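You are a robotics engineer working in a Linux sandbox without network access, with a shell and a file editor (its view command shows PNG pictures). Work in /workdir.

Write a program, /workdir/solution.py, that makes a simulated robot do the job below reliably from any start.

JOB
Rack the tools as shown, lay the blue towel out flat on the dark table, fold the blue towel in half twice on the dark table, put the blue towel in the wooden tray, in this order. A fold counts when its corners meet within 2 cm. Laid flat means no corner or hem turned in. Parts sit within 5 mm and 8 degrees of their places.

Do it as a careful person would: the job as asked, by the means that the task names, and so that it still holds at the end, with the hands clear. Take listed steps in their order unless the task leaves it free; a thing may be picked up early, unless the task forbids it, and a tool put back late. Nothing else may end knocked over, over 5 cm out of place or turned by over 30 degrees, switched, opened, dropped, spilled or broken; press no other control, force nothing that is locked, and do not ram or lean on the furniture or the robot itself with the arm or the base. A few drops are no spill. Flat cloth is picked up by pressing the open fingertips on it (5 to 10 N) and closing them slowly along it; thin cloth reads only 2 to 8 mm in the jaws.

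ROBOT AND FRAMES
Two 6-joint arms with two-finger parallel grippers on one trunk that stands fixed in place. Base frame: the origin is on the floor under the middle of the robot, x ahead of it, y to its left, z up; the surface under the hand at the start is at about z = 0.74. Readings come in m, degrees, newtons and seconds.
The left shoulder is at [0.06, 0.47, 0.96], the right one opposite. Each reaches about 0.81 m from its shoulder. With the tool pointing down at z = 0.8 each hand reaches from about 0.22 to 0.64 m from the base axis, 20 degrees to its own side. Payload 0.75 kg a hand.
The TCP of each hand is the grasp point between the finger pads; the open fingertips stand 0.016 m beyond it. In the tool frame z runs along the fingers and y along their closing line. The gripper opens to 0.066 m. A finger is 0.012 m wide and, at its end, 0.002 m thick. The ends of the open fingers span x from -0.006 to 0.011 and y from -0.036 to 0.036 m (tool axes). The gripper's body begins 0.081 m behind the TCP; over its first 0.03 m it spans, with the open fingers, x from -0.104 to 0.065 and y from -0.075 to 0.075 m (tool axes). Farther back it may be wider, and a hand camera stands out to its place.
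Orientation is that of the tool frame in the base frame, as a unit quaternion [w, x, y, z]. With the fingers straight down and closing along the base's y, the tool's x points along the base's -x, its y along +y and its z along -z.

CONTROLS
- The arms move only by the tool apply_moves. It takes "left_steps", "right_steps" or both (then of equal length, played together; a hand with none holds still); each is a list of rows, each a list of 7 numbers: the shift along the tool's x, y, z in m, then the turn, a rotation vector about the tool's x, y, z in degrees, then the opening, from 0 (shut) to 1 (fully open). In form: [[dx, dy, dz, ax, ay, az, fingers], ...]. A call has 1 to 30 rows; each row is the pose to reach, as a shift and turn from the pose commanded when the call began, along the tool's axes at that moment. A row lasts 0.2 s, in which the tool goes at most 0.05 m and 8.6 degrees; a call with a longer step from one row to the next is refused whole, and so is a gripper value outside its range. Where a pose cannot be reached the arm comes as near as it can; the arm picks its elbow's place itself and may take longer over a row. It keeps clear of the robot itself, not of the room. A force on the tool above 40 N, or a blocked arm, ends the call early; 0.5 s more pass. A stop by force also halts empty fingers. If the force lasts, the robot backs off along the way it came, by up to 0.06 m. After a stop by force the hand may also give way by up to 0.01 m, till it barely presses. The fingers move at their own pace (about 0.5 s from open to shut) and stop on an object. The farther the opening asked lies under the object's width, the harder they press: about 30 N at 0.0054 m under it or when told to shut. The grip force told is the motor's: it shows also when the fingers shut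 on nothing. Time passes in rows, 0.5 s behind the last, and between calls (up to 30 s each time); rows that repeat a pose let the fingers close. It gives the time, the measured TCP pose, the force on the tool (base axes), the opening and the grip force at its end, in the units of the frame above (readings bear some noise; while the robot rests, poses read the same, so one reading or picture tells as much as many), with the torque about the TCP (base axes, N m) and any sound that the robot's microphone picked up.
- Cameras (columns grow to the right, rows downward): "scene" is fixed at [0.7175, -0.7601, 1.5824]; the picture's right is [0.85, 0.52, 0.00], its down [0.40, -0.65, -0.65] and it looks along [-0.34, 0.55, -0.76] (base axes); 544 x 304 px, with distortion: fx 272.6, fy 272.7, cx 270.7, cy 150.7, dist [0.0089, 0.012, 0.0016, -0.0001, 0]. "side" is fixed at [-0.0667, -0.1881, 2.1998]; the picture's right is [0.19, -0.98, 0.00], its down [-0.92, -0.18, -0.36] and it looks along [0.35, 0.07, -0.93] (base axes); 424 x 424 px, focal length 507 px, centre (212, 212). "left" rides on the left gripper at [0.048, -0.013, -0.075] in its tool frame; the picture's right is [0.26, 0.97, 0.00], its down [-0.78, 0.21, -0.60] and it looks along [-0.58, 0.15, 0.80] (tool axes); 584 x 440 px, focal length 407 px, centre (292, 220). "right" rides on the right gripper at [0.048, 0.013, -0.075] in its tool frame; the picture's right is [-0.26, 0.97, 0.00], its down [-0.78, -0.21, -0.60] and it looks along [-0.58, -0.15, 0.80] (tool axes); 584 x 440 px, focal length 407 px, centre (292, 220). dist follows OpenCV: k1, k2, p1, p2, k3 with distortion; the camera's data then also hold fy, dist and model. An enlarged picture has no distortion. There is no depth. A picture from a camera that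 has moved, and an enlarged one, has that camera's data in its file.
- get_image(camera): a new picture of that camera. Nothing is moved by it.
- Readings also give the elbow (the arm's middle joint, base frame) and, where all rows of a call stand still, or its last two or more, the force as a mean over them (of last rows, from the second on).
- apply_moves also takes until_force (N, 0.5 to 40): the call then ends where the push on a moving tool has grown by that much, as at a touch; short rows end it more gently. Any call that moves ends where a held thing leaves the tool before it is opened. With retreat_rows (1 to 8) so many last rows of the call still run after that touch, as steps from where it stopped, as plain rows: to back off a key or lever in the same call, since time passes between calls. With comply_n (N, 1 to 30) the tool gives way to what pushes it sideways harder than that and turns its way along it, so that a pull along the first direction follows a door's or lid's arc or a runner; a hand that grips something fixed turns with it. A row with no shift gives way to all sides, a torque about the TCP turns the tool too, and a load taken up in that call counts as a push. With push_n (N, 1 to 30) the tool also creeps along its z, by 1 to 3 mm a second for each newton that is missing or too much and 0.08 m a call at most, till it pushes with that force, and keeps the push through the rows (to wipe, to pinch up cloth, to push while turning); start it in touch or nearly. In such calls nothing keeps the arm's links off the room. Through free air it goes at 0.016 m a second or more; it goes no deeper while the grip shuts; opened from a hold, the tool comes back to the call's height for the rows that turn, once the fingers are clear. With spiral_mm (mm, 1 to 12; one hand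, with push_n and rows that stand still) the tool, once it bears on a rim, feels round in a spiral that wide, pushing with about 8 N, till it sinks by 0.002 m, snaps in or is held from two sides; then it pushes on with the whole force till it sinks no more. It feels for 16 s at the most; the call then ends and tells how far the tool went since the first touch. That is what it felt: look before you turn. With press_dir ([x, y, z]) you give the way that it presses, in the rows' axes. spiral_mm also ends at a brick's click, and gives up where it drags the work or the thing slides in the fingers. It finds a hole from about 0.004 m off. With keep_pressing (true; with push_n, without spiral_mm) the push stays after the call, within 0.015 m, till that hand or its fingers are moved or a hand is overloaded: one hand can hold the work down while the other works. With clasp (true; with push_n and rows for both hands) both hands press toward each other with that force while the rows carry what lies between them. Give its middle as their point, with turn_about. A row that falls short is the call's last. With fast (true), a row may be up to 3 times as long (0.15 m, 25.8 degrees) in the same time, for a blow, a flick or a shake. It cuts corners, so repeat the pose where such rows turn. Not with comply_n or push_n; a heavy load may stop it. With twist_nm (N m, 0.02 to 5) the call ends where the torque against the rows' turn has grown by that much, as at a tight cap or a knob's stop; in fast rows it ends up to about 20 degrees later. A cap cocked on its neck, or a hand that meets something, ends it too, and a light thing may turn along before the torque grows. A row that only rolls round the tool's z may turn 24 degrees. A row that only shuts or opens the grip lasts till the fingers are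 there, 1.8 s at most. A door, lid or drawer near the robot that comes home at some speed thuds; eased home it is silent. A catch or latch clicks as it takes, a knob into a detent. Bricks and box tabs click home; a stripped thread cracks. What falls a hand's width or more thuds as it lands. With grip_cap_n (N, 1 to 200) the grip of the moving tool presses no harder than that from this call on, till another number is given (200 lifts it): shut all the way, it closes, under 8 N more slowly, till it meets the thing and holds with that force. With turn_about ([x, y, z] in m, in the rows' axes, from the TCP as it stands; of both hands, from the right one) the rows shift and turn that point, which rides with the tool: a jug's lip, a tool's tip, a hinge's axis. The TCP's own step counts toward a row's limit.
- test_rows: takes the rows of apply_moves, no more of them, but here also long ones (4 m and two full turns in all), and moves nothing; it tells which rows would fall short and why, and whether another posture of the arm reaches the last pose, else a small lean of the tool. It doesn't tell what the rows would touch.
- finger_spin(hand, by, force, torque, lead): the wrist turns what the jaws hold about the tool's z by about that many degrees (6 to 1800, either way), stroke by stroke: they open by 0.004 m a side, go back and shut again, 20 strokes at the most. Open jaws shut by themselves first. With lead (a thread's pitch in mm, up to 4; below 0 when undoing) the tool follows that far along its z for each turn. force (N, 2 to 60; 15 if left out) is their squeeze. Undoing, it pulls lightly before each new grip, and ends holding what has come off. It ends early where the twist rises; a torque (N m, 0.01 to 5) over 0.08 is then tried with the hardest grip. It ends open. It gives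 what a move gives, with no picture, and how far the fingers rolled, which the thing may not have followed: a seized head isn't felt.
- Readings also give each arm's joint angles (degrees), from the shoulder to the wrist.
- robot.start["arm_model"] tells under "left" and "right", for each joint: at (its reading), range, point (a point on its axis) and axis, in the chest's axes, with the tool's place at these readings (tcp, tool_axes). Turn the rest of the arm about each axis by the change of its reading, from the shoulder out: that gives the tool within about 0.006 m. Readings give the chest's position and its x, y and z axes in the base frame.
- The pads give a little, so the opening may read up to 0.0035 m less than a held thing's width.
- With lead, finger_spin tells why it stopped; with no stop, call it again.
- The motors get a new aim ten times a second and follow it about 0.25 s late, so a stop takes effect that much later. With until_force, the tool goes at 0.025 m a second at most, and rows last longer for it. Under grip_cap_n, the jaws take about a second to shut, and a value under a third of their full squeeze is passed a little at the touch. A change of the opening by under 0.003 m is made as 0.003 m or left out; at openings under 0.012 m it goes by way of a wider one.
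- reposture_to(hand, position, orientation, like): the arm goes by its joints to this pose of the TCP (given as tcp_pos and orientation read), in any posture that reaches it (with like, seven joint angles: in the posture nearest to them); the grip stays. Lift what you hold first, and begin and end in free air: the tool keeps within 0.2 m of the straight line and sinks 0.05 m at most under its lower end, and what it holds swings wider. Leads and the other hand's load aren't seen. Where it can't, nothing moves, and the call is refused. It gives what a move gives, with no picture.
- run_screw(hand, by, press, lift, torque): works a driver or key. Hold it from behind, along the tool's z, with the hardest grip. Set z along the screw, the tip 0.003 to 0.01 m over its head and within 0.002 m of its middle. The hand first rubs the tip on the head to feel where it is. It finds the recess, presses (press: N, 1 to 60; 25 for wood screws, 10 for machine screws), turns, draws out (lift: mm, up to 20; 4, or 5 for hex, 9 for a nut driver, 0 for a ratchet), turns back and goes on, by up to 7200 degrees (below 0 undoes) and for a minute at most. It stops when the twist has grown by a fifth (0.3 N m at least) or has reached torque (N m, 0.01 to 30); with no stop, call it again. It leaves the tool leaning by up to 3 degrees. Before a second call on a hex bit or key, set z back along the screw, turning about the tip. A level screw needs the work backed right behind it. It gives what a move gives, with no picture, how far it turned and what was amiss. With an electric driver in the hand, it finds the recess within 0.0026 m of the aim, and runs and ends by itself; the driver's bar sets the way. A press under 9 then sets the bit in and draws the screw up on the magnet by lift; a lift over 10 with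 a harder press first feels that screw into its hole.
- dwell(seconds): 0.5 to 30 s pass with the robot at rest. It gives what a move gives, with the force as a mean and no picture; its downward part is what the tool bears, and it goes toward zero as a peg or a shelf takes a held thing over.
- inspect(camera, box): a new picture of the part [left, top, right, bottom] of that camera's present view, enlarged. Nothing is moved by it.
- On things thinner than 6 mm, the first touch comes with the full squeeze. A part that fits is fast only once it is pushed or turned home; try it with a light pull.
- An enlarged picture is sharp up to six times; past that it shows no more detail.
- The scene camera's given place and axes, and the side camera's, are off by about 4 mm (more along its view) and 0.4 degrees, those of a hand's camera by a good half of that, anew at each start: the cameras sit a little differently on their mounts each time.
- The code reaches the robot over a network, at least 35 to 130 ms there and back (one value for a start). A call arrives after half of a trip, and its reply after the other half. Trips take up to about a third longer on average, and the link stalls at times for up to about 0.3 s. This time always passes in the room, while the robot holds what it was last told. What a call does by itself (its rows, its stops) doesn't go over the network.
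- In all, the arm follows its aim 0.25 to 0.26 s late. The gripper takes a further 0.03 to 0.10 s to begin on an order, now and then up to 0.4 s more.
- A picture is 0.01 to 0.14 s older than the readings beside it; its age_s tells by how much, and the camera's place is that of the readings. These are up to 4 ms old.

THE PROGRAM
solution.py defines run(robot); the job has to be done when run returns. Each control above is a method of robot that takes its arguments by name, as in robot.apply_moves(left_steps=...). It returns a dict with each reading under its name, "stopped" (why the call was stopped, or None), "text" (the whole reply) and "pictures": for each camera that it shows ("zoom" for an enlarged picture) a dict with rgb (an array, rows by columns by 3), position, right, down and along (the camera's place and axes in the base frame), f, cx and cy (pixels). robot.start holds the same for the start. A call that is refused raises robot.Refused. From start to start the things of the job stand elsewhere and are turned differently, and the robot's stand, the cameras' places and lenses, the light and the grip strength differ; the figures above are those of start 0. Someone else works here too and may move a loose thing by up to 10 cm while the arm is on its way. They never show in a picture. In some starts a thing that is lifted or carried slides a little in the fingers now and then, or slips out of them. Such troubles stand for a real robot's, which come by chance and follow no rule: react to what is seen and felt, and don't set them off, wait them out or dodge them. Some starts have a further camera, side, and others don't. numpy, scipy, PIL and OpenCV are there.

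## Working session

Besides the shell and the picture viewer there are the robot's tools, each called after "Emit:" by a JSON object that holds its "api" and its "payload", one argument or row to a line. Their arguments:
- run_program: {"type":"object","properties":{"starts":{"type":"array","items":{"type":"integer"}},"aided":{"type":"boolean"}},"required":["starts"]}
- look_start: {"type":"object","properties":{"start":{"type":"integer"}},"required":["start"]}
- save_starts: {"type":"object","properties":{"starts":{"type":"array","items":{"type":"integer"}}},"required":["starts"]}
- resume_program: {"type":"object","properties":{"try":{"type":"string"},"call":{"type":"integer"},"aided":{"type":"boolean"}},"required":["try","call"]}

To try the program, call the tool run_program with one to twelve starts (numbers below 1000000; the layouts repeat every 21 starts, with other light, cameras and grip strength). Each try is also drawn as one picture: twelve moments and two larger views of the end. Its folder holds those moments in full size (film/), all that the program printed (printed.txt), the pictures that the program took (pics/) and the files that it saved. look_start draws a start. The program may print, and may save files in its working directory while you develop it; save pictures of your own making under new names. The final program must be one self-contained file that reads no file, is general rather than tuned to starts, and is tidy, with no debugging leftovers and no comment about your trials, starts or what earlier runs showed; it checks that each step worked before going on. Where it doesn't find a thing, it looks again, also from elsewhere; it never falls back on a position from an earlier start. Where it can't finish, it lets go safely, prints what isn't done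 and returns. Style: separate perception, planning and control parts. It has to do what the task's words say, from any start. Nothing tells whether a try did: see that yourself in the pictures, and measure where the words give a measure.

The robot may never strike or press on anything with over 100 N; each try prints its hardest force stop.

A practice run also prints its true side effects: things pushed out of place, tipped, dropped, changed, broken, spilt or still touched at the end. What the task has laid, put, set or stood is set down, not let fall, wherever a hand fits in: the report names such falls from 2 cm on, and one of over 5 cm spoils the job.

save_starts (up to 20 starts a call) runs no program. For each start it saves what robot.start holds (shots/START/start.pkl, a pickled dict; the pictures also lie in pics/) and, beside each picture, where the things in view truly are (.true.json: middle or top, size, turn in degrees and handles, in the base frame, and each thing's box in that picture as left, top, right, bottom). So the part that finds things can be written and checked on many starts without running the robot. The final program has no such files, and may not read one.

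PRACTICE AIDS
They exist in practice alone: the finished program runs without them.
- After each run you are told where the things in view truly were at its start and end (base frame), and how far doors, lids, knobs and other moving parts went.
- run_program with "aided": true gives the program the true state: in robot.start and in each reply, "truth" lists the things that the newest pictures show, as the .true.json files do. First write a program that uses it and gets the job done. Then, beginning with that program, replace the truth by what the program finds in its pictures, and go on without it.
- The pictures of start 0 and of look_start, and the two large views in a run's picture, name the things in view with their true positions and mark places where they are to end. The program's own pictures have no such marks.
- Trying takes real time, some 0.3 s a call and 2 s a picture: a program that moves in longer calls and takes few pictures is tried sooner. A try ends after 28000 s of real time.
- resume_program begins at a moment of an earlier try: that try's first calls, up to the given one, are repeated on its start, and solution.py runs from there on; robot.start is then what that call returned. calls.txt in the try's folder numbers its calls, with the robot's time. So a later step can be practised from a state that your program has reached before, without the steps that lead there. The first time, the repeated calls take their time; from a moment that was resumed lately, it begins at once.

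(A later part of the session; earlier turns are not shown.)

```bash
cd /workdir; cat src/h_towel_plan.py
```

```text
# ======================================================================================
# Planning: where and how to work the towel
# ======================================================================================

PINCH_OPENING = 0.056
PACKET_LEAN = 11.0  # of the hand that turns up the second fold, toward its outer finger
# Its way in that: how far outside the edge the outer fingertip is, how high, and the opening.
TURN_UP = ((0.007, 0.0, 0.066), (-0.007, -0.001, 0.048), (-0.021, 0.018, 0.040), (-0.038, 0.030, 0.036), (-0.042, 0.005, 0.036), (-0.042, 0.008, 0.014))
PULL_BACK = (-0.016, 0.008, 0.0)  # where a fold that is badly held is laid down again
PACKET_READING = (0.0034, 0.0095)  # of jaws that hold all layers of the folded towel by their faces
RIDGE_READING = (0.003, 0.008)  # likewise, with both layers of the strip's ridge in them
FIRST_FOLD_X = 0.445
# The way of the hand that lays the folded towel in the tray: how far beyond the tray's middle, and how high.
TRAY_PATH = ((-0.28, 0.215), (-0.16, 0.18), (-0.09, 0.16), (-0.03, 0.11), (0.025, 0.055), (0.062, 0.028))
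CLOTH_SQUEEZE, PACKET_SQUEEZE = 15.0, 22.0
TIP_DEPTH = 0.040  # from a tip of the cloth to the middle of a pinch that closes toward it
SIDE_INSET, HEM_INSET = 0.022, 0.036  # from the short and the long edge to the middle of a pinch at a true corner
FINGER_HALF_WIDTH = 0.005
FOLD_INSET, OPEN_INSET = 0.012, 0.018  # from the strip's closed and its open edge to the pinches that make the second fold
RIDGE_DRAWS = (0.040, 0.032, 0.024)  # so far the pinch at the closed edge is drawn outward, which raises the ridge at the open one
RIDGE_HEIGHTS = ((0.018, 0.013), (0.034, 0.013), (0.048, 0.010))  # of that pinch and of the other hand's fingertips, for each try
TOP_SHORTER = (0.0035, 0.002)  # each fold lies so far from the middle, toward the half that comes to lie on top
TILT_CREEP = 0.00012  # for each degree of tilt, pressed fingers end so much farther out
BEFORE_TABLE = TABLE_FRONT - 0.04  # cloth that hangs here is wiped straight by the table's edge as it is drawn on
AHEAD, LEFTWARD = np.eye(2)

# A posture on the cloth, and the side (along the tool's y) of the inner finger.
Pinch = namedtuple("Pinch", "posture inner cost")
# The yaws of the hands that hold the cloth, the way from the right one to the left, how far the cloth hangs down,
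# and whether the two tips of each hand are to stay level.
Hang = namedtuple("Hang", "yaws apart drop upright")


def beyond_reach(planner, places, reach):
    return np.maximum(length(places - planner.model.shoulder[:2]) - reach, 0.0)


def plan_lane(planners, room):
    """A free strip along which the right hand can draw out the towel: where its tip is to end, and the direction."""
    x, y, angle = options(np.arange(0.33, 0.44, 0.01), np.arange(-0.12, 0.20, 0.01), np.arange(-60.0, -19.0, 5.0))
    tip, way = np.stack([x, y], -1), direction(angle)
    entry = tip - way * ((x - BEFORE_TABLE) / way[:, 0])[:, None]
    strip = entry[:, None] + np.linspace(0.0, 1.0, 14)[:, None] * (tip + 0.39 * way - entry)[:, None]
    cost = np.maximum(0.10 - room.distance(at_height(strip, TABLE_Z), ["base plate"]), 0.0).max(-1)
    cost += 2.0 * (beyond_reach(planners["right"], entry, 0.70) + beyond_reach(planners["right"], strip[:, -1], 0.66)
                   + beyond_reach(planners["left"], tip + 0.06 * way, 0.58))
    best = np.argmin(cost + 0.01 * np.abs(angle + 45.0) / 20 + 0.05 * length(tip - [0.36, 0.04]))
    return tip[best], way[best]


def plan_spot(planners, room):
    """Middle of the place for the flat towel, whose long edges run along the table's front edge."""
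    centre = np.stack(options(np.arange(0.405, 0.426, 0.005), np.arange(-0.20, 0.16, 0.005)), -1)
    half = np.array([TOWEL_SHORT, TOWEL_LONG]) / 2
    cost = 2.0 * room.crowding(centre - 0.02 * AHEAD, half + 0.02 * AHEAD, 0.04) + 0.4 * room.crowding(centre, half, 0.10)
    for hand in HANDS:
        hold = centre + (half - 0.025) * [1.0, SIDE[hand]]
        cost += (beyond_reach(planners[hand], hold, 0.56) / 0.15) ** 2 + 0.5 * room.crowding(hold, 0.0, 0.10, over=0.85)
    return centre[np.argmin(cost + 0.2 * length(centre - [0.42, -0.02]) + 25.0 * np.maximum(0.415 - centre[:, 0], 0.0))]


def plan_run(planners, room, y):
    """How far out the hanging towel may touch down, to be drawn toward the robot from there."""
    x = np.arange(0.50, 0.605, 0.01)
    middle = np.stack([x, 0 * x + y], -1)
    cost = np.maximum.accumulate(room.crowding(middle, (0.01, TOWEL_LONG / 2), 0.04))
    cost += sum(3.0 * beyond_reach(planners[hand], middle + SIDE[hand] * 0.16 * LEFTWARD, 0.65) for hand in HANDS)
    return x[np.argmin(cost - x)]


def ridge_choices(planner, place, along, slack):
    """Postures for a pinch that raises a ridge about along this way, with the lower corners of the fingers at the place."""
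    flip, off, tilt = options((0.0, 180.0), np.unique(np.linspace(-slack, slack, 5)), np.arange(-45.0, 46.0, 3.0))
    yaw = bearing(along) + flip + off
    poses = tool_at(at_height(place - TILT_CREEP * tilt[:, None] * direction(yaw), CLOTH_Z), attitude(yaw, tilt))
    poses = Pose(poses.p - poses.R[..., 0] * FINGER_HALF_WIDTH * np.clip(tilt / 4, -1.0, 1.0)[:, None], poses.R)
    ranking = planner.ranked(poses, (tilt / 30) ** 2 + np.abs(off) / 8, gap=0.006, most=100, opening=PINCH_OPENING, touch_table=True, other=False)
    return [Pinch(choice.posture, 1.0, choice.cost) for choice in ranking]


def plan_ridge(planners, closed, opened):
    """For pinches at these places of the strip: the hand for the closed side, its draw, and a Pinch for each hand after the draw."""
    along = unit(closed - opened)
    for draw in along * np.array(RIDGE_DRAWS)[:, None]:
        plans = [(far, draw, choose_together(planners, {far: ridge_choices(planners[far], closed + draw, along, 0.0),
                                                        OTHER[far]: ridge_choices(planners[OTHER[far]], opened + draw, along, 24.0)}, 0.024)) for far in HANDS]
        if any(plan[2] for plan in plans):
            return min((plan for plan in plans if plan[2]), key=lambda plan: sum(pinch.cost for pinch in plan[2].values()))
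    raise Trouble("the strip's middle is out of reach")


def pinch_choices(planner, places, inward, cost=0.0, later_turn=0.0, slack=25.0, anchored=False, onward=0.0, z=CLOTH_Z, **how):
    """Postures for a pinch at one of the places that closes about along the inward way, the best first.

    The fingers start either side of the place and meet there; if anchored, they meet where the inner one starts.
    The hand has to be able to go on by the onward shift.
    """
    places, inward = np.atleast_2d(places), np.atleast_2d(inward)
    index, flip, off, tilt = options(np.arange(len(places)), (-90.0, 90.0), np.unique(np.linspace(-slack, slack, 11)), np.arange(-24.0, 43.0, 6.0))
    closing = bearing(inward)[index] + off
    follow = direction(closing) * anchored * PINCH_OPENING / 2 + onward
    creep = direction(closing + flip) * TILT_CREEP * tilt[:, None]
    poses = tool_at(at_height(places[index] - creep, z), attitude(closing + flip, tilt))
    roll = wrap(closing + flip - planner.model.heading(places[index]))
    cost = (np.broadcast_to(cost, len(places))[index] + np.abs(off) / 20 + np.abs(tilt) / 30 + np.abs(roll) / 200
            + np.maximum(np.maximum(np.abs(roll), np.abs(roll + later_turn)) - 110.0, 0.0) / 20)
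    fine = planner.usable(Pose(poses.p + at_height(follow, 0.0), poses.R))[1] > 0
    fine &= places[index, 0] - np.abs(direction(closing)[:, 0]) * PINCH_OPENING / 2 > TABLE_FRONT + 0.008
    return [Pinch(choice.posture, -np.sign(flip[choice.index]), choice.cost)
            for choice in planner.ranked(poses, np.where(fine, cost, np.inf), gap=0.006, most=40, opening=PINCH_OPENING, touch_table=True, **how)]


def grip_at(corner):
    """Place and inward way of a pinch at this end of a long edge. It closes along the short edge, so that this hangs straight."""
    short_edge = across(corner.long_edge) * np.sign(across(corner.long_edge) @ corner.inward)
    return corner.place + SIDE_INSET * corner.long_edge + HEM_INSET * short_edge, short_edge


def plan_pinches(planners, places, **how):
    """A Pinch for each hand at its (places, inward ways[, cost, later turn]), or None."""
    return choose_together(planners, {hand: pinch_choices(planners[hand], *place, **how) for hand, place in places.items()})


def packet_pose(axes, edge, outward, floor, outside, height, opening):
    """The tool's pose at one station of its way round the folded towel's edge; the fingers' lean is taken into account."""
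    return tool_at(at_height(edge + (outside - opening / 2) * outward, floor + height + opening / 2 * np.sin(np.radians(PACKET_LEAN))), axes)


def plan_packet_grip(planner, edge, outward):
    """A leaning Pinch across this edge from which the hand can go all the way round it; None if there is none."""
    lean = turn(2, bearing(outward)) @ turn(1, PACKET_LEAN) @ turn(2, -bearing(outward))
    for pinch in pinch_choices(planner, edge + (TURN_UP[0][0] - MAX_OPENING / 2) * outward, -outward, slack=0.0, other=False):
        axes = lean @ planner.model.forward(pinch.posture).R
        postures, ease = zip(*(planner.usable(packet_pose(axes, edge, outward, CLOTH_Z, *station)) for station in TURN_UP))
        if min(ease) > 3.0:
            return {planner.arm.hand: pinch._replace(posture=postures[0])}
    return None


def hold_choices(planner, place, yaw, like, slack, upright, roll):
    """Postures with the fingertips at the place, at about this yaw and much like the posture given.

    If upright, both tips are level. The wrist rolls no farther than so much, since a full turn would twist the cloth.
    """
    axes = planner.model.forward(like).R
    pointing = turn(2, upright * (yaw - yaw_of(axes))) @ axes[:, 2]
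    off, toward, angle = options(np.linspace(-slack, slack, 7), (0.0, 180.0) if upright else np.arange(-80.0, 81.0, 20.0), np.arange(0.0, 100.0, 6.0))
    poses = tool_at(place, tipped(yaw + off, toward + (yaw + off if upright else planner.model.heading(place)), angle))
    cost = np.abs(off) / 15 + angle / 40 + length(poses.R[:, :, 2] - pointing) * 2.0
    cost[np.abs(planner.model.inverse(poses)[:, 5] - like[5]) > roll] = np.inf
    return planner.ranked(poses, cost, gap=0.005, most=60, touch_table=True, other=False)


def plan_holds(planners, places, yaws, like, upright=False):
    """Postures in which the hands hold the cloth at these places, much like the postures given."""
    for gap, *how in ((0.024, 10.0, upright, 220.0), (0.016, 10.0, False, 220.0), (0.012, 60.0, False, 220.0), (0.012, 60.0, False, 360.0)):
        found = choose_together(planners, {hand: hold_choices(planners[hand], places[hand], yaw, like[hand], *how) for hand, yaw in yaws.items()}, gap)
        if found is not None:
            return {hand: choice.posture for hand, choice in found.items()}
    note("no hold", places, yaws)  #DEV
    raise Trouble("the arms cannot hold the towel there")


def carrying_paths(planners, starts, goals, splits=2):
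    """Paths for the hands that hold the cloth. The distance between two hands changes evenly, and the arms keep apart."""
    models = {hand: planners[hand].model for hand in goals}
    paths = {hand: models[hand].glide(starts[hand], goal) for hand, goal in goals.items()}
    if len(goals) == 1:
        return paths
    t, half = np.linspace(0.0, 1.0, PATH_POINTS)[:, None], PATH_POINTS // 2
    tools = {hand: models[hand].forward(paths[hand]) for hand in HANDS}
    left, right = (tools[hand].p + tools[hand].R @ FINGERTIP for hand in HANDS)
    span = unit(left - right) * ((1 - t) * length(left[0] - right[0]) + t * length(left[-1] - right[-1]))
    tips = {hand: (left + right + SIDE[hand] * span) / 2 for hand in HANDS}
    paths = {hand: models[hand].glide(starts[hand], goals[hand], tips[hand] - tools[hand].R @ FINGERTIP) for hand in HANDS}
    gaps = planners["left"].gap_to_other(paths["left"], paths["right"])
    if not splits or gaps.min() > min(gaps[0], gaps[-1], 0.014) - 0.002:
        return paths
    halfway = plan_holds(planners, {hand: tips[hand][half] for hand in HANDS}, {hand: yaw_of(tools[hand].R[half]) for hand in HANDS},
                         {hand: paths[hand][half] for hand in HANDS})
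    first, second = (carrying_paths(planners, *ends, splits - 1) for ends in ((starts, halfway), (halfway, goals)))
    return {hand: np.concatenate([first[hand], second[hand][1:]])[::2] for hand in HANDS}


def plan_packet(planners, room):
    """Where the middle of the second fold is to lie, for the right hand to take the folded towel from there."""
    fold = np.stack(options([0.485], np.arange(-0.10, 0.06, 0.005)), -1)
    cost = room.crowding(fold - 0.13 * AHEAD, (0.13, 0.075), 0.04)
    return fold[np.argmin(cost + (beyond_reach(planners["right"], fold, 0.57) / 0.10) ** 2 + 0.5 * np.abs(fold[:, 1]))]
```

```bash
cd /workdir; sed -n 262,312p src/r_towel.py; cat exp/cl11.py; cat tools/sh.py; cat exp/dev3.py | head -80
```

```text
        self.drag(corners)

    def lay_backward(self, hang):
        """Draw the cloth down toward the robot till the held hem hangs over the table's edge, and drag it back by its far corners.

        One hand at a time changes over, so that the towel cannot slide off.
        """
        start, free = plan_run(self.planners, self.room, self.spot[1]), hang.drop + 0.018
        end = TABLE_FRONT - (0.015 if start > 0.515 else 0.035)
        self.bring(hang, ((start, self.spot[1]), free + 0.03), speed=0.15, hold=4)
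        note('hung', start, corners_now(self))  #DEV
        run = ((start - 0.03, free + 0.008), (start - 0.11, free - 0.028), (start - 0.16, free - 0.065), (end + 0.02, 0.035), (end, 0.02))
        self.bring(hang, *[((x, self.spot[1]), height) for x, height in run])
        note('edge', corners_now(self), [(self.arms[h].fingertip * 1e3).round() for h in hang.yaws])  #DEV
        corners = {}
        for hand in HANDS:
            self.let_go([hand])
            view = self.view_from_above(hand, np.array([end + free - 0.03, self.spot[1] + SIDE[hand] * 0.15]), 0.30)
            towel = view and TowelMap([view])
            if not (towel and towel.found and towel.outline[:, 0].max() > TABLE_FRONT + 0.12):
                raise Slip
            corners[hand] = towel.outer_corner([1.0, SIDE[hand]])
            note('far', hand, corners[hand], corners_now(self, False))  #DEV
            self.pin({hand: corners[hand]}, (self.spot[0] + TOWEL_SHORT / 2 - end - free) * AHEAD)
        self.drag(corners)

    def set_down(self):
        """Put on the table whatever the hands still hold, and open them."""
        idle = [hand for hand in HANDS if not self.holds(hand)]
        for hand in idle:
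            if self.arms[hand].grip == 0 or self.arms[hand].fingertip[2] < TABLE_Z + 0.03:
                self.let_go([hand])
        for hand in sorted(HANDS, key=lambda hand: -self.arms[hand].fingertip[0]):
            arm = self.arms[hand]
            if self.holding() == [hand] and (arm.fingertip[2] > TABLE_Z + 0.08 or arm.fingertip[0] < TABLE_FRONT + 0.03):
                self.park(OTHER[hand])
                with suppress(Slip, Trouble):
                    for height in (max(arm.fingertip[2] - CLOTH_Z, 0.40), 0.04):
                        self.carry({hand: self.yaws()[hand]}, np.zeros(2), [(self.spot + [0.03, 0.05 * SIDE[hand]], height)])
            if arm.grip == 0:
                self.let_go([hand])

    def pick_heap(self, towel):
        """Pinch an outer tip of the heap with the right hand, a true corner if one shows."""
        rim = towel.outline[::6]
        share, inward, _ = towel.around(rim)
        places = rim + TIP_DEPTH * inward
        cost = 12.0 * share + sum(2.0 * (length(places - miss) < 0.04) for miss in self.misses)
        cost -= sum(1.5 * (length(rim - corner.place) < 0.008) for corner in towel.corners() if corner.flaw < 1.0)
        found = self.plan({"right": (places, inward, cost)})
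        if found is None:
TMAX=880
HEAD=((7,0,66),(-7,-1,48),(-21,18,40))
HOPS=dict(A=((-38,30,36),(-42,5,36),(-42,8,14)),B=((-38,30,36),(-31,4,46),(-33,7,14)),C=((-38,30,36),(-22,3,54),(-32,5,14)),
 D=((-36,32,36),(-50,42,36),(-38,4,50),(-42,7,14)),E=((-32,28,40),(-30,4,44),(-38,6,14)),F=((-36,32,36),(-50,42,36),(-28,4,60),(-40,6,14)))
_pc=pinch_choices
def main(robot):
    global TURN_UP,RIDGE_HEIGHTS,PACKET_READING,pinch_choices
    b,_=boot(robot);T=true_room(b,robot);X=Things(b);W=TowelWork(b,X);W.place=np.array(T['blue towel']['centre'][:2])
    t=T['wooden tray'];b.room.solids.pop('wooden tray');X.put('tray',Pose(at_height(t['centre'],TABLE_Z),turn(2,t['yaw'])))
    if int(hashlib_key(robot))%21==14: remove(b,T,'shaker cap',np.array([.5,.52]))
    v=variant()
    if v%2: RIDGE_HEIGHTS=((0.030,0.017),(0.042,0.013),(0.052,0.010))
    lay,go,take=W.lay_forward,W.let_go,W.take_packet;st=dict(n=0,rel=0)
    def lay2(hang,end,back=.01,dip=.05):
        if back==.02 and not st['rel']:
            st['rel']=1
            for k in range(2):
                W.let_go=lambda h:None
                try: lay(hang,end,back,dip)
                finally: W.let_go=go
                note('LAY',k,spread_of(robot))
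                h=W.hoist(hang.drop,upright=True,turned=0.)
                s=1 if v%4<2 else -1
                try:
                    W.carry({a:y+45*s for a,y in h.yaws.items()},turn(2,45*s)[:2,:2]@h.apart,[((.40,end[1]),hang.drop+.09)],upright=True)
                    if k==0:
                        W.bring(h,((.22,end[1]),hang.drop+.08),speed=.15)
                        for i in range(7): note('swing',robot.t,corners_now(W))
                except Trouble: note('no turn')
                hang=h
        lay(hang,end,back,dip)
    W.lay_forward=lay2
    def take2(towel):
        global TURN_UP,PACKET_READING,pinch_choices
        n=st['n'];st['n']+=1;name='ABCDEF'[(n+v)%6];tilted=(n//6+n+v//6)%2
        TURN_UP=tuple(tuple(x/1e3 for x in s) for s in HEAD+HOPS[name]);real=robot.t>760 or n>=12
        PACKET_READING=(.0034,.0095) if real else (1,0)
        note('HOP',name,tilted,real,corners(robot),spread_of(robot))
        if tilted: pinch_choices=lambda pl,*a,**k:sorted(_pc(pl,*a,**k),key=lambda c:-pl.model.forward(c.posture).R[2,2]>np.cos(np.radians(15)))
        try: return take(towel)
        finally: pinch_choices=_pc
    W.take_packet=take2
    ft=W.find_tray;W.find_tray=lambda:ft() if W.made==4 or robot.t>760 or st['n']>=12 else tray_of(T)
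    cf=W.confirmed;W.confirmed=lambda towel,lee:3 if W.made==3 and st['n'] and towel.is_folded(2,.015) else cf(towel,lee)
    W.fold_and_store();note('DONE')
import sys
from lib import *
# usage: sh.py cols scale run:calls,... ...
cols=int(sys.argv[1]);sc=float(sys.argv[2]);ims=[];lab=[]
for a in sys.argv[3:]:
    run,calls=a.split(':');L,M,V=allviews(run,('left','right','scene','side'));S=[]
    for c in calls.split(','):
        if '-' in c: a,b=c.split('-');S+=range(int(a),int(b or 9999)+1)
        else: S.append(int(c))
    for c in S:
        if c not in V: continue
        v=V[c];im=v.rgb.copy();t=tr(v,'blue towel');hand=v.cam in HANDS
        im=up(im) if hand else im[:,:,::-1].copy()
        if t and not os.environ.get('NOT'):
            for k,p in enumerate(t['own_corners']):
                q,d=v.project(np.array(p))
                if d<=0.01: continue
                q=np.array(v.size)-1-q if hand else q;q=tuple(int(x) for x in q);cv2.circle(im,q,4,(0,0,255),1);cv2.putText(im,str(k),(q[0]+5,q[1]),0,.5,(0,0,255),1)
        ims.append(im);lab.append(f"{run.split('start')[1]}:{c} {v.cam}")
mont(ims,'/workdir/view/a.png',cols,sc,lab)
def plan_pinch(pl,*a,**k):
    c=pinch_choices(pl,*a,**k);return (0,c[0]) if c else None
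def tc(robot,k=None):
    c=np.array(robot.truth['blue towel']['own_corners']);return c if k is None else c[k]
def snap(b,h,tag=''):
    b.look(h);note(tag,'w %.4f'%b.arms[h].width,'F',b.arms[h].force.round(0),'tip',(b.arms[h].fingertip*1e3).round(0),corners(b.robot))
def ramp(b,grips,step=.005,hold=0):
    n=max(int(np.ceil(max(abs(b.arms[h].grip-g) for h,g in grips.items())/step)),1)
    qv=np.outer(np.arange(n+hold)%2,np.eye(6)[5])*0.8
    b.play({h:b.arms[h].command+qv for h in grips},{h:np.append(np.linspace(b.arms[h].grip,g,n+1)[1:],[g]*hold) for h,g in grips.items()})
def down(b,h,place,closing,opening,depth=-.005,slack=10):
    f=plan_pinch(b.planners[h],place,direction(closing),slack=slack,other=False);t=b.models[h].forward(f[1].posture)
    b.travel({h:b.models[h].inverse(raised(t,.06))},hold=1,grips={h:opening},gap=.015)
    for z in (.025,.008,depth): b.settle({h:raised(t,z)})
    return t
def move(b,h,d,speed=.06,**k):
    a=b.arms[h].aim;b.shift({h:Pose(a.p+np.array(d),a.R)},speed,1,**k)
def variant():
    import fcntl
    with open('/workdir/exp/counter','r+') as f:
        fcntl.flock(f,fcntl.LOCK_EX);n=int(f.read() or 0);f.seek(0);f.write(str(n+1));f.truncate()
    note('variant',n);print('variant',n);return n
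def remove(b,T,name,to,h='left'):
    t=T[name];c=np.array(t['centre']);b.room.solids.pop(name)
    f=plan_pinch(b.planners[h],c[:2],direction(0.),slack=90.,z=c[2]-.005,other=False);p=b.models[h].forward(f[1].posture)
    b.travel({h:b.models[h].inverse(raised(p,.09))},hold=1,grips={h:.066},gap=.015);b.settle({h:p});b.set_grips({h:0.});b.lift([h],.15)
    q=Pose(at_height(to,p.p[2]+.01),p.R);b.travel({h:b.models[h].inverse(raised(q,.12))},gap=.01);b.settle({h:q});b.set_grips({h:.066});b.lift([h],.15)
def shove(b,T,name,d,h='left'):
    t=T[name];c=np.array(t['centre']);b.room.solids.pop(name)
    f=plan_pinch(b.planners[h],c[:2],direction(0.),slack=90.,z=t['foot_top_z'][1],other=False);p=b.models[h].forward(f[1].posture)
    b.travel({h:b.models[h].inverse(raised(p,.05))},hold=1,grips={h:.02},gap=.015);b.settle({h:raised(p,.01)});b.settle({h:raised(p,-.006)});move(b,h,d);b.lift([h],.1)
def edge_pinch(b,W,h,edge,way,d=.036,out=.012,L=5.,F=8.,an=1):
    a=b.arms[h];op=d+out
    f=plan_pinch(b.planners[h],edge+(d-op/2)*way,way,slack=0.,other=False);t=b.models[h].forward(f[1].posture);s=f[1].inner;W.inner[h]=s
    t=raised(tool_at(t.p+t.R@FINGERTIP,t.R@turn(0,-s*L)),op/2*abs(np.sin(np.radians(L)))-.002)
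    b.travel({h:b.models[h].inverse(raised(t,.035))},hold=1,grips={h:op},gap=.005)
    for z in (.01,-.001): b.settle({h:raised(t,z)})
    b.press([h],F,4);l0=s*np.degrees(np.arcsin(a.pose.R[2,1]));b.look(h)
    W.work_fingers([h],np.append(np.linspace(op,0,9)[1:],[0.]*3),F,an,grip_cap_n=15);b.look(h)
    note('edge %.1f/%.0f'%(a.width*1e3,a.squeeze),'lean %.1f'%l0,'tip',(a.fingertip*1e3).round(),'off %.0f'%((a.fingertip[:2]-edge)@way*1e3),corners(b.robot))
VAR={}
def spread_of(robot):
    c=tc(robot);return 'D01 %.0f D23 %.0f D03 %.0f D12 %.0f max %.0f'%(*[1e3*length(c[i]-c[j]) for i,j in ((0,1),(2,3),(0,3),(1,2))],1e3*length(c[:,None]-c).max())
def tray_of(T):
    t=T['wooden tray'];return Rectangle(np.array(t['centre'][:2]),turn(2,t['yaw'])[:2,:2].T,0)
NAMES={'stand':'tool stand','shaker':'small shaker','strainer':'strainer top','jigger':'copper jigger','muddler':'walnut muddler','spoon':'short bar spoon','cap':'shaker cap','tray':'wooden tray','leaflet':'leaflet'}
def miss(b,h,t,tag=''):
    a=b.arms[h];note('  miss',((a.pose.p-t.p)*1e3).round(1),to_rotvec(a.pose.R@t.R.T).round(1),'F',a.force.round(0),tag)
def told(b,name,pose):
    t=b.robot.truth.get(NAMES[name])
    if not t: return ''
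    mid=pose.p+pose.R@(UP*(SHAFT_Z-.001 if name=='spoon' else t['size'][2]/2 if name=='stand' else SHAPES[name].height/2))
    return 'est-true %s tilt %.1f/%s'%(((mid-t['centre'])*1e3).round(1),np.degrees(np.arccos(min(pose.R[2,2],1))),t.get('tilt'))
def seated(b,name):
    T=b.robot.truth;t=T.get(NAMES[name]);s=T.get('tool stand')
    if not(t and s): return ''
    d=(np.array(t['centre'])-s['centre'])@turn(2,s['yaw']);w=HOLES['shaker'][:2] if name in STACK else HOLES[name][:2] if name in HOLES else (0,FORK_Y)
    return '%s foot %.3f tilt %s%s'%(((d[:2]-w)*1e3).round(1),t['foot_top_z'][0],t.get('tilt'),' yaw %.0f'%wrap(t['yaw']-s['yaw']) if name=='spoon' else '')
def true_wall(b):
    import sys;sys.path.insert(0,'/workdir/tools');from lay import things
    b.room.wall_y=things(int(hashlib_key(None))%21)['dark tableT']['top'][1]+.74
def offset(b,name):
    T=b.robot.truth;t=T.get(NAMES[name]);s=T.get(NAMES[PARTS[name].support])
    if PARTS[name].support=='stand' or not(t and s): return seated(b,name)
    return '%s foot %.3f tilt %s/%s'%(((np.array(t['centre'])-s['centre'])[:2]*1e3).round(1),t['foot_top_z'][0],t.get('tilt'),s.get('tilt'))
def foot_off(b,name):
    T=b.robot.truth;t=T.get(NAMES[name]);s=T.get(NAMES[PARTS[name].support])
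    if not(t and s): return ''
    c=np.array(s['centre'])+(turn(2,s['yaw'])@at_height(HOLES[name][:2],0) if name in HOLES else 0)
    return 'TRUE %s tilt %s'%(((np.array(t['centre'])-c)[:2]*1e3).round(1),t.get('tilt'))

def corners_now(W,look=True):
    if look: W.body.look('scene')
    return corners(W.body.robot)
```

```bash
cd /workdir; cat src/m_control.py; cat src/z_job.py
```

```text
# ======================================================================================
# Control: moving the arms
# ======================================================================================

NO_CAP = 200.0  # the grip cap that leaves the full squeeze
SLACK = np.array([0.12, 0.85, 0.37, 0.1, 0.15, 0.1])  # how far each joint's friction lets it trail its command, either way
JOINT_STIFFNESS = 4.0  # N m a degree
TOOL_STIFFNESS = 800.0  # N a metre, upward


class Arm:
    """What is known of one arm: its model, the joint angles last commanded and the latest readings."""

    def __init__(self, hand, start):
        self.hand = hand
        self.model = ArmModel(hand, start)
        self.take_readings(start)
        self.command = self.joints
        self.command_known = True
        self.slack, self.sag = np.zeros((2, 6))
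        self.grip = self.width

    def take_readings(self, reply):
        w, x, y, z = reply[self.hand + "_orientation"]
        self.read = Pose(np.array(reply[self.hand + "_tcp_pos"]), Rotation.from_quat([x, y, z, w]).as_matrix())
        self.angles = [float(angle) for angle in reply[self.hand + "_joint angles"]]
        self.force = np.array(reply.get(self.hand + "_mean force", reply[self.hand + "_force"]))
        self.width = reply[self.hand + "_gripper_width"]
        self.squeeze = reply[self.hand + "_finger_force"]

    @property
    def joints(self):
        return self.model.true_joints(self.read, self.angles)

    @property
    def command(self):
        """The true joint angles that the arm would have without the sag and friction of its joints."""
        return self._sent + self.model.errors[:6]

    @command.setter
    def command(self, q):
        self._sent = q - self.model.errors[:6]

    @property
    def pose(self):
        """Where the tool truly is."""
        return self.model.forward(self.joints)

    @property
    def aim(self):
        return self.model.forward(self.command)

    @property
    def fingertip(self):
        return self.pose.p + self.pose.R @ FINGERTIP

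    def allowing_for_lag(self, target):
        """The aim that brings the tool to the target if it keeps its present lag."""
        pose, aim = self.pose, self.aim
        return Pose(target.p + aim.p - pose.p, aim.R @ pose.R.T @ target.R)

    def take_commands(self, path):
        """Note the commands that were just run. Over short moves the sag is averaged, since each ends a little off by chance."""
        weight = 1.0 if np.abs(path[-1] - self.command).max() > 4.0 else 0.75
        for step in np.diff(np.vstack([self.command, path]), axis=0):
            self.slack = np.clip(self.slack + step, -SLACK, SLACK)
        self.command = path[-1]
        self.sag += weight * (self.command - self.slack - self.joints - self.sag)

    def leading(self, target):
        """Commands that take up the joints' slack at once and then lead the tool straight to the target."""
        path = self.model.straight(self.joints, target)
        way = path[-1] - (self.command - self.slack - self.sag)
        return np.vstack([self.command, path + self.sag + np.where(np.abs(way) > 0.06, np.sign(way) * SLACK, self.slack)])

    def give_under(self, force):
        """How far the commands have to run ahead of the joints for a push of this force straight down."""
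        heights = self.model.forward(self.joints + 0.01 * np.vstack([np.zeros(6), np.eye(6)])).p[:, 2]
        return force * (heights[0] - heights[1:]) / np.radians(0.01) / JOINT_STIFFNESS

    def rows(self, path, grips):
        p, R = self.model.forward(self._sent)
        poses = self.model.forward(path - self.model.errors[:6])
        shifts, turns = (poses.p - p) @ R, to_rotvec(R.T @ poses.R)
        return np.column_stack([shifts, turns, np.clip(grips / MAX_OPENING, 0.0, 1.0)]).tolist()


def eased(count):
    """Fractions of a way for so many rows, with a gentle start and end."""
    speed = np.minimum(np.minimum(np.arange(count) + 1, count - np.arange(count)), 2.5)
    return np.cumsum(speed) / speed.sum()


def resampled(path, fractions):
    return np.stack([np.interp(fractions, np.linspace(0.0, 1.0, len(path)), column) for column in path.T], -1)


class Body:
    """Both arms and the cameras. All poses and angles are true ones; the readings' errors are dealt with here."""

    ROW_TIME = 0.2

    def __init__(self, robot):
        self.robot = robot
        self.room = Room()
        self.arms = {hand: Arm(hand, robot.start) for hand in HANDS}
        self.models = {hand: arm.model for hand, arm in self.arms.items()}
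        self.planners = {hand: Planner(self.arms[hand], self.arms[OTHER[hand]], self.room) for hand in HANDS}
        self.fixed_cameras = [name for name in robot.start["pictures"] if name not in HANDS]
        self.reply = robot.start

    def _call(self, name, **arguments):
        try:
            self.reply = getattr(self.robot, name)(**arguments)
        except self.robot.Refused as refusal:
            note('REFUSED', name, refusal)  #DEV
            raise Trouble("the robot refused a call: %s" % refusal) from refusal
        for arm in self.arms.values():
            arm.take_readings(self.reply)

    def look(self, camera, box=None):
        """A new view, or this part of it enlarged, with the robot's own parts marked as blocked."""
        if box is None:
            picture = self.robot.get_image(camera=camera)["pictures"][camera]
        else:
            picture = self.robot.inspect(camera=camera, box=box)["pictures"]["zoom"]
        view = View(picture, self.models[camera], self.arms[camera].width) if camera in HANDS else View(picture)
        for hand, arm in self.arms.items():
            if hand != camera:
                view.hide_balls(*arm.model.balls(arm.joints, arm.width))
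        return view

    def wait(self, seconds):
        self._call("dwell", seconds=seconds)

    def play(self, rows, grips=None, **how):
        """Run rows of joint angles, the same number for each hand. Returns whether all of them were run."""
        count = len(next(iter(rows.values())))
        grips = {hand: np.broadcast_to((grips or {}).get(hand, self.arms[hand].grip), count) for hand in rows}
        for part in np.array_split(np.arange(count), -(-count // 30)):
            steps = {hand + "_steps": self.arms[hand].rows(rows[hand][part], grips[hand][part]) for hand in rows}
            self._call("apply_moves", **steps, **how)
            cut_short = bool(self.reply["stopped"]) or any("out of reach" in key for key in self.reply)
            for hand in rows:
                arm = self.arms[hand]
                arm.grip = float(grips[hand][part[-1]])
                arm.take_commands(rows[hand][part])
                if cut_short:
                    arm.command, arm.command_known, arm.sag = arm.joints, False, np.zeros(6)
                elif "push_n" in how:
                    aim = arm.aim
                    way = aim.R @ how.get("press_dir", (0.0, 0.0, 1.0))
                    crept = way * ((arm.pose.p - aim.p) @ way + 0.003)
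                    arm.command, arm.command_known = arm.model.inverse(Pose(aim.p + crept, aim.R)), False
            if cut_short:
                return False
        return True

    def follow(self, paths, speed=0.2, hold=0, grips=None, **how):
        """Lead the hands along their paths in step, at this speed at the most, and stay for some rows."""
        fine = np.linspace(0.0, 1.0, 129)
        costs = np.full(128, 1e-4)
        for hand, path in paths.items():
            q = resampled(path, fine)
            p, R = self.models[hand].forward(q)
            costs = np.max([costs, length(np.diff(p, axis=0)) / (speed * self.ROW_TIME), np.abs(np.diff(q, axis=0)).max(1) / 12.0,
                            length(to_rotvec(np.swapaxes(R[:-1], 1, 2) @ R[1:])) / 7.8], 0)
        count = int(np.ceil(costs.sum()))
        while np.diff(eased(count), prepend=0.0).max() * costs.sum() > 1.0:
            count += 1
        stations = np.interp(np.append(eased(count), [1.0] * hold) * costs.sum(), np.append(0.0, np.cumsum(costs)), fine)
        return self.play({hand: resampled(path, stations) for hand, path in paths.items()}, grips, **how)

    def glide(self, goals, speed=0.2, hold=0, grips=None):
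        """Go straight to these postures."""
        paths = {hand: self.models[hand].glide(self.arms[hand].command, goal) for hand, goal in goals.items()}
        return self.follow(paths, speed, hold, grips)

    def travel(self, goals, speed=0.2, hold=0, grips=None, gap=0.03, **how):
        """Go to these postures by free routes; both arms at once if they keep clear of each other that way."""
        for hand in goals:
            self.regain_command(hand)
        if len(goals) == 2:
            paths = {hand: self.planners[hand].route(goal, gap, other=False, **how) for hand, goal in goals.items()}
            apart = [self.planners["left"].clearance(paths["left"], other=other, **how) for other in (paths["right"], False)]
            if (apart[0] >= np.minimum(apart[1], min(apart[0][0], apart[0][-1], 0.03))).all():
                return self.follow(paths, speed, hold, grips)
        order = sorted(goals, key=lambda hand: -self.planners[hand].clearance(goals[hand], **how))
        return all([self.follow({hand: self.planners[hand].route(goals[hand], gap, **how)}, speed, hold, grips) for hand in order])

    def shift(self, aims, speed=0.1, hold=0, grips=None, **how):
        """Move the aims straight to poses nearby."""
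        paths = {hand: self.models[hand].straight(self.arms[hand].command, aim) for hand, aim in aims.items()}
        for hand, path in paths.items():
            if np.abs(np.diff(path, axis=0)).max() > 20.0:
                paths[hand] = self.models[hand].glide(self.arms[hand].command, path[-1])
        return self.follow(paths, speed, hold, grips, **how)

    def lift(self, hands, height, speed=0.1, **how):
        """Raise the hands by this height, or by as much of it as their joints allow."""
        aims = {}
        for hand in hands:
            arm = self.arms[hand]
            ease = arm.model.ease(arm.model.straight(arm.command, raised(arm.aim, height)))
            aims[hand] = raised(arm.aim, height * np.cumprod(ease[1:] > min(ease[0], 0.0) - 1.0).mean())
        return self.shift(aims, speed, **how)

    def settle(self, targets, speed=0.08, **how):
        """Move so that the tools, not just their aims, come to the targets."""
        return self.shift({hand: self.arms[hand].allowing_for_lag(t) for hand, t in targets.items()}, speed, 1, **how)

    def steer(self, targets, speed=0.08):
        """Bring the tools straight to targets nearby, as exactly as the joints' friction allows."""
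        return self.follow({hand: self.arms[hand].leading(target) for hand, target in targets.items()}, speed, 1)

    def sweep(self, hand, target, opening):
        """Lead the tool straight to a target nearby while its fingers go evenly to this opening."""
        arm, t = self.arms[hand], np.append(eased(4), 1.0)
        return self.play({hand: resampled(arm.leading(target), t)}, {hand: arm.grip + t * (opening - arm.grip)})

    def home_in(self, hand, target, tolerance):
        """Come down to just over the target, and try for a while to get plumb over it within the tolerance."""
        for count, height in enumerate((0.009, 0.0045, 0.004, 0.0035, 0.003, 0.003)):
            if count < 2 or length((self.arms[hand].pose.p - target.p)[:2]) > tolerance:
                self.steer({hand: raised(target, height)})
                miss(self, hand, raised(target, height))  #DEV

    def sink(self, hand, goal, force, beyond=0.0):
        """Go plumb down to the goal or so far beyond, pushing with up to this force or till something clicks; then ease off.

        Returns how far over the goal the tool stays, and whether there was a click.
        """
        arm, push, click = self.arms[hand], 0.0, False
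        for _ in range(25):
            height, more = arm.pose.p[2] - goal.p[2], min(4.0, force + 0.5 - push)
            if click or push >= force or height < 0.0015 - beyond:
                break
            if push > 2.5:
                plumb = 0.6 * (arm.model.inverse(raised(goal, height)) - arm.joints)
                went = self.follow({hand: np.array([arm.command, arm.command + plumb + arm.give_under(more)])}, 0.08, 1)
            else:
                push, more = push / 2, min(more, TOOL_STIFFNESS * (height + beyond))
                went = self.steer({hand: raised(goal, height - more / TOOL_STIFFNESS)})
            push = max(push + more - TOOL_STIFFNESS * (height - (arm.pose.p[2] - goal.p[2])), 0.0) * went
            click = "snap" in (self.reply.get("heard") or "")
            miss(self, hand, goal, 'push %.0f' % push)  #DEV
            if not went:
                break
        if push > 2.5:
            self.follow({hand: np.array([arm.command, arm.command - arm.give_under(np.clip(arm.force[2], 0.0, push))])}, 0.08, 1)
            miss(self, hand, goal, 'eased')  #DEV
        return arm.pose.p[2] - goal.p[2], click

    def set_grips(self, grips, rows=1, **how):
        """Open or shut the fingers evenly over so many rows, the arms at rest."""
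        t = np.arange(1, rows + 1) / rows
        ramps = {hand: self.arms[hand].grip + t * (grip - self.arms[hand].grip) for hand, grip in grips.items()}
        return self.play({hand: np.tile(self.arms[hand].command, (rows, 1)) for hand in grips}, ramps, **how)

    def pushing(self, hands, force, way=-UP):
        """What a call needs to push with this force: one hand this way, two hands each along its fingers."""
        first, *others = hands
        return {"push_n": force} if others else {"push_n": force, "press_dir": (self.arms[first].aim.R.T @ way).tolist()}

    def press(self, hands, force, rows, way=-UP, **how):
        """Creep on till the tools push with that force."""
        return self.set_grips({hand: self.arms[hand].grip for hand in hands}, rows, **self.pushing(hands, force, way), **how)

    def regain_command(self, hand):
        """In free air, give the arm an absolute pose again after a call that ended at an unknown one."""
        arm = self.arms[hand]
        if not arm.command_known:
            pose = raised(arm.read, 0.008)
            x, y, z, w = Rotation.from_matrix(pose.R).as_quat()
            with suppress(Trouble):
                self._call("reposture_to", hand=hand, position=pose.p.tolist(), orientation=[w, x, y, z], like=arm.angles)
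                arm.command, arm.command_known = arm.model.inverse(pose) + arm.model.errors[:6], True


# ======================================================================================
# The job
# ======================================================================================

class Job:
    """The steps in their order; each begins only when the one before it is seen to hold."""

    def __init__(self, robot):
        self.body = Body(robot)
        robot.body = self.body; cv2.setNumThreads(1)  #DEV
        self.things = Things(self.body)
        self.racking, self.towel = Racking(self.body, self.things), TowelWork(self.body, self.things)

    def look_round(self):
        views = survey(self.body)
        pickle.dump({h: self.body.models[h].errors for h in HANDS}, open('/workdir/cal/%s.pkl' % hashlib_key(None), 'wb'))  #DEV
        self.racking.note_rests()
        self.towel.note_place(views)
        if "stand" in self.things.search(list(SHAPES), views):
            raise Trouble("the tool stand is not found")

    def work(self):
        self.look_round()
        for name in PARTS:
            self.racking.rack(name)
        note('RACKED', *[seated(self.body, n) for n in PARTS])  #DEV
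        self.towel.fold_and_store()

    def clear_hands(self):
        """Put down whatever is still held, and take the hands away."""
        with suppress(Slip, Trouble):
            self.racking.free_hand()
        with suppress(Slip, Trouble):
            self.towel.set_down()
        with suppress(Trouble):
            self.towel.park(*HANDS)

    def undone(self):
        return ["rack the " + name for name in PARTS if name not in self.racking.racked] + list(TOWEL_STEPS[self.towel.done:])


def run(robot):
    job = Job(robot)
    try:
        job.work()
    except Trouble as trouble:
        print("Stopped:", trouble)
    finally:
        job.clear_hands()
        print("Not done: " + "; ".join(job.undone()) if job.undone() else "The job is done.")
```

```bash
cd /workdir; grep -n "HOP\|scooped\|packet edge" runs/069_start102/o.txt | cut -c1-200 | head -40; cd tools; rm -f ../view/a.png; NOT=1 python sh.py 4 .75 069_start102:415-460
```

```text
104:[390 644s] HOP C 1 False [297  -6 743] [298  -9 745] [307  -7 741] [301  -8 741] open 0.27 D01 4 D23 6 D03 5 D12 10 max 10
105:[393 649s] packet edge [ 0.4812 -0.0803] -0.0023593739420175557 21
107:[408 669s] scooped 0.0033 8.2 [290  -3 743] [297  -6 745] [300  -4 741] [293  -6 741] open 0.24 D01 8 D23 7 D03 5 D12 5 max 10
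110:[417 685s] HOP D 0 False [299 -13 743] [312 -15 745] [309 -12 741] [303 -14 741] open 0.26 D01 13 D23 6 D03 5 D12 6 max 13
111:[420 691s] packet edge [ 0.4842 -0.0749] -0.001981933116912842 13
113:[437 708s] scooped 0.0 19.2 [300 -13 743] [313 -15 745] [309 -12 741] [303 -14 741] open 0.26 D01 13 D23 6 D03 4 D12 6 max 13
116:[445 722s] HOP E 1 False [300 -13 743] [313 -15 745] [309 -12 741] [303 -14 741] open 0.26 D01 13 D23 6 D03 4 D12 6 max 13
117:[448 728s] packet edge [ 0.4874 -0.0908] -0.0014785141497850422 21
119:[463 742s] scooped 0.0 18.4 [300 -13 743] [312 -15 745] [309 -12 741] [303 -14 741] open 0.26 D01 12 D23 6 D03 4 D12 6 max 12
122:[471 756s] HOP F 0 False [300 -13 743] [313 -15 745] [309 -12 741] [303 -14 741] open 0.26 D01 13 D23 6 D03 4 D12 6 max 13
123:[474 762s] packet edge [ 0.4858 -0.0675] -0.0006318357586860661 13
125:[491 779s] scooped 0.0 18.6 [299 -13 743] [312 -14 745] [309 -12 741] [302 -14 741] open 0.26 D01 13 D23 7 D03 4 D12 5 max 13
130:[501 796s] HOP A 1 True [299 -13 743] [312 -14 745] [309 -12 741] [302 -14 741] open 0.26 D01 13 D23 7 D03 4 D12 5 max 13
131:[504 801s] packet edge [ 0.4858 -0.0788] 0.00028125151991844136 21
133:[519 820s] scooped 0.0022 9.1 [299 -14 743] [324 -16 747] [309 -12 741] [302 -14 741] open 0.24 D01 25 D23 7 D03 4 D12 17 max 25
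138:[530 838s] HOP B 0 True [329 -16 743] [354 -16 746] [339 -13 741] [333 -16 741] open 0.25 D01 25 D23 7 D03 4 D12 16 max 25
139:[533 844s] packet edge [ 0.5103 -0.0789] 0.00023169025778770405 16
141:[548 865s] scooped 0.0062 10.1 [323 -15 742] [353 -16 747] [333 -11 741] [327 -13 741] open 0.23 D01 30 D23 6 D03 5 D12 21 max 30
```

View /workdir/view/a.png

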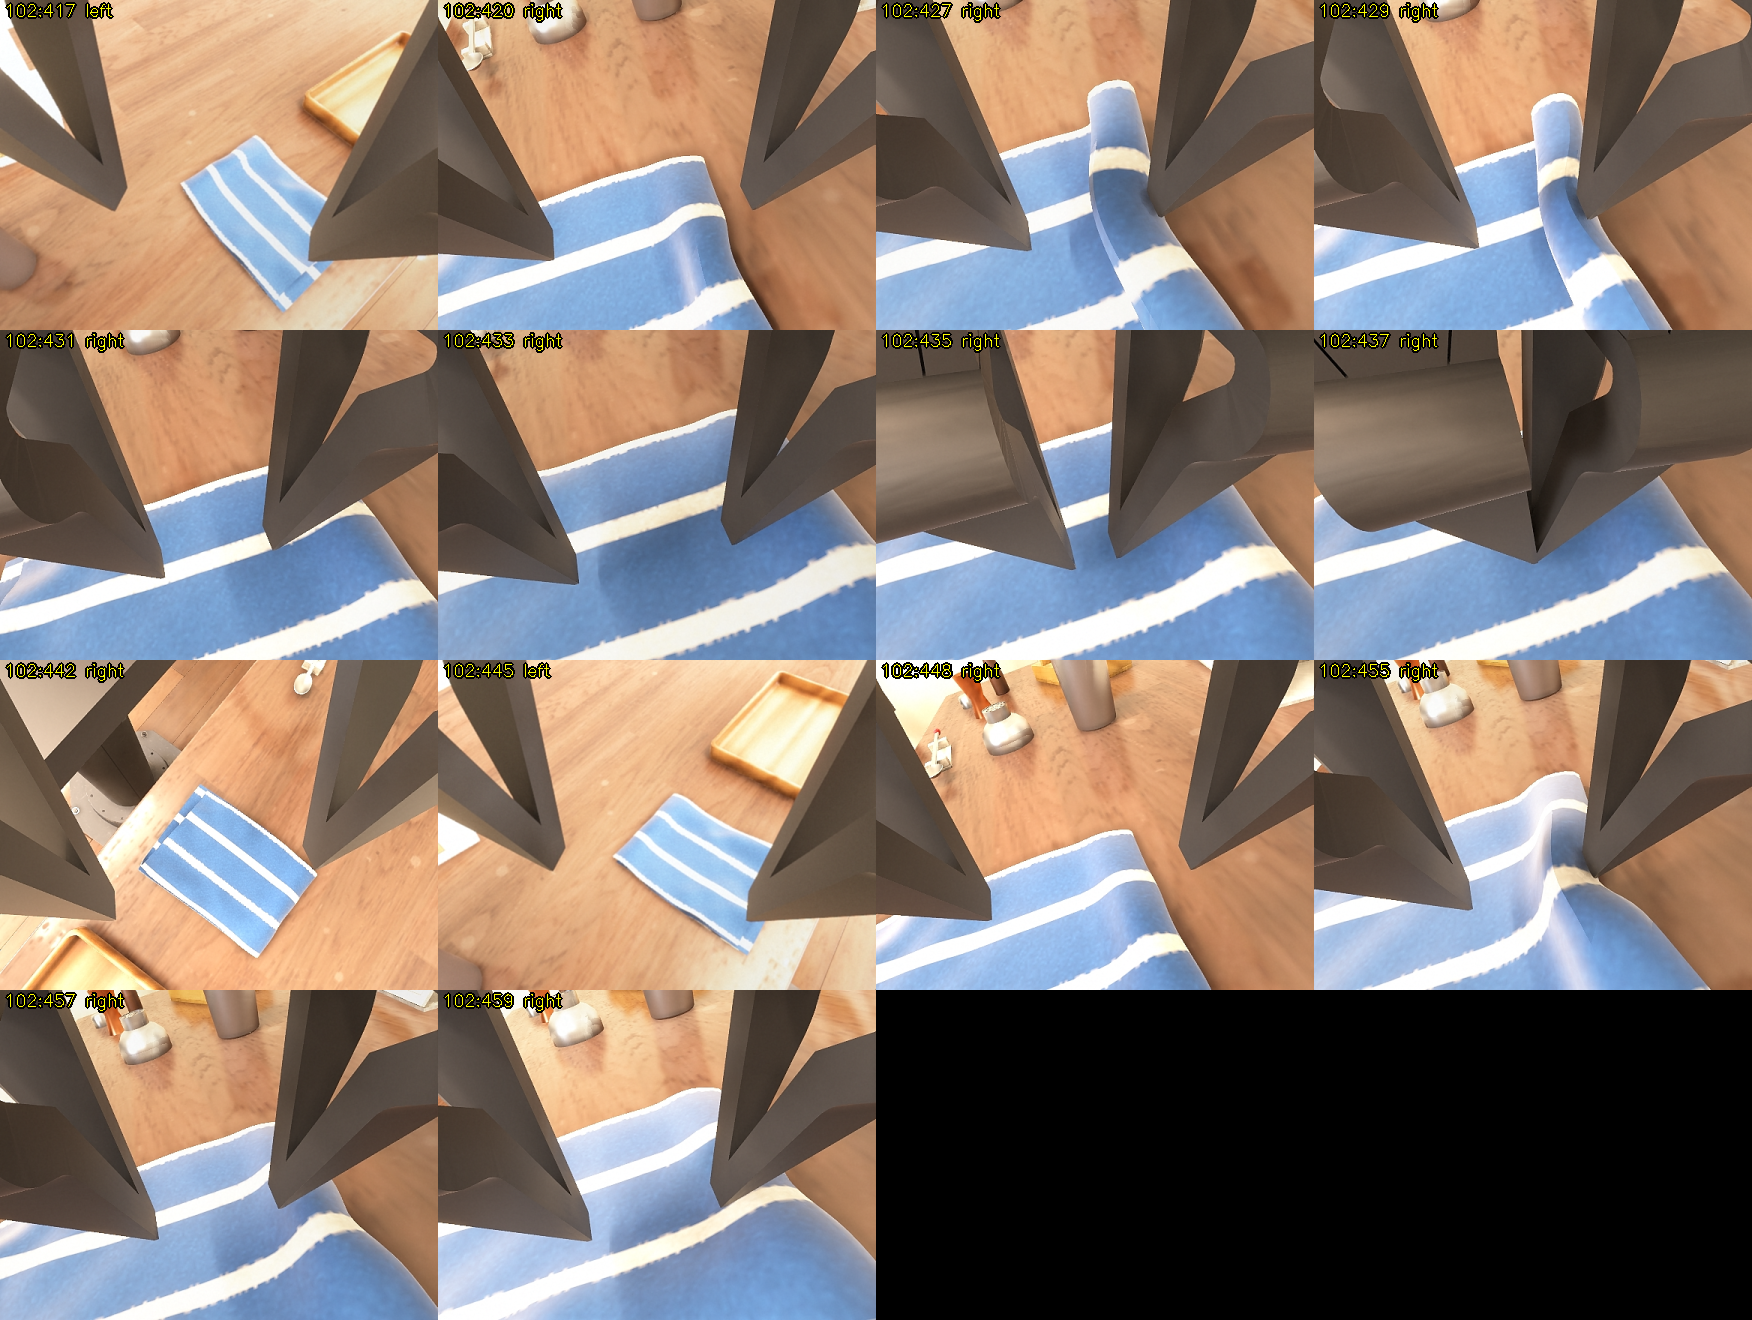

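```bash
cd /workdir; ls -t exp/*.py | head -30 | tr '\n' ' '; echo; ls runs | sed 's/_start.*//' | uniq -c | tail -22 | tr '\n' ' '; echo; for r in runs/05[2-9]_* runs/06[0-7]_*; do n=$(grep -c "scoop\|edge [0-9]" $r/o.txt 2>/dev/null); [ "$n" -gt 0 ] && echo "$r $n"; done | tr '\n' ' '; python -c "import mujoco" 2>&1 | tail -1
```

```text
exp/cl11.py exp/j1.py exp/f14.py exp/dev.py exp/f13.py exp/f12.py exp/f11.py exp/f10.py exp/f9.py exp/f8.py exp/cl10.py exp/dev2.py exp/cl9.py exp/dev3.py exp/f7.py exp/f6.py exp/f5.py exp/f4.py exp/cl8.py exp/f3.py exp/f2.py exp/r2.py exp/r1.py exp/t1.py exp/cl7.py exp/e3.py exp/e2.py exp/e1.py exp/p1.py exp/cl6.py 
      1 048       1 049      12 050      12 051       1 052       1 053       1 054       1 055       1 056       1 057       1 058       1 059       1 060       1 061       1 062       1 063       1 064       1 065       1 066       1 067      12 068      12 069 
runs/053_start98 1 runs/054_start98 1 runs/067_start98 1 
```

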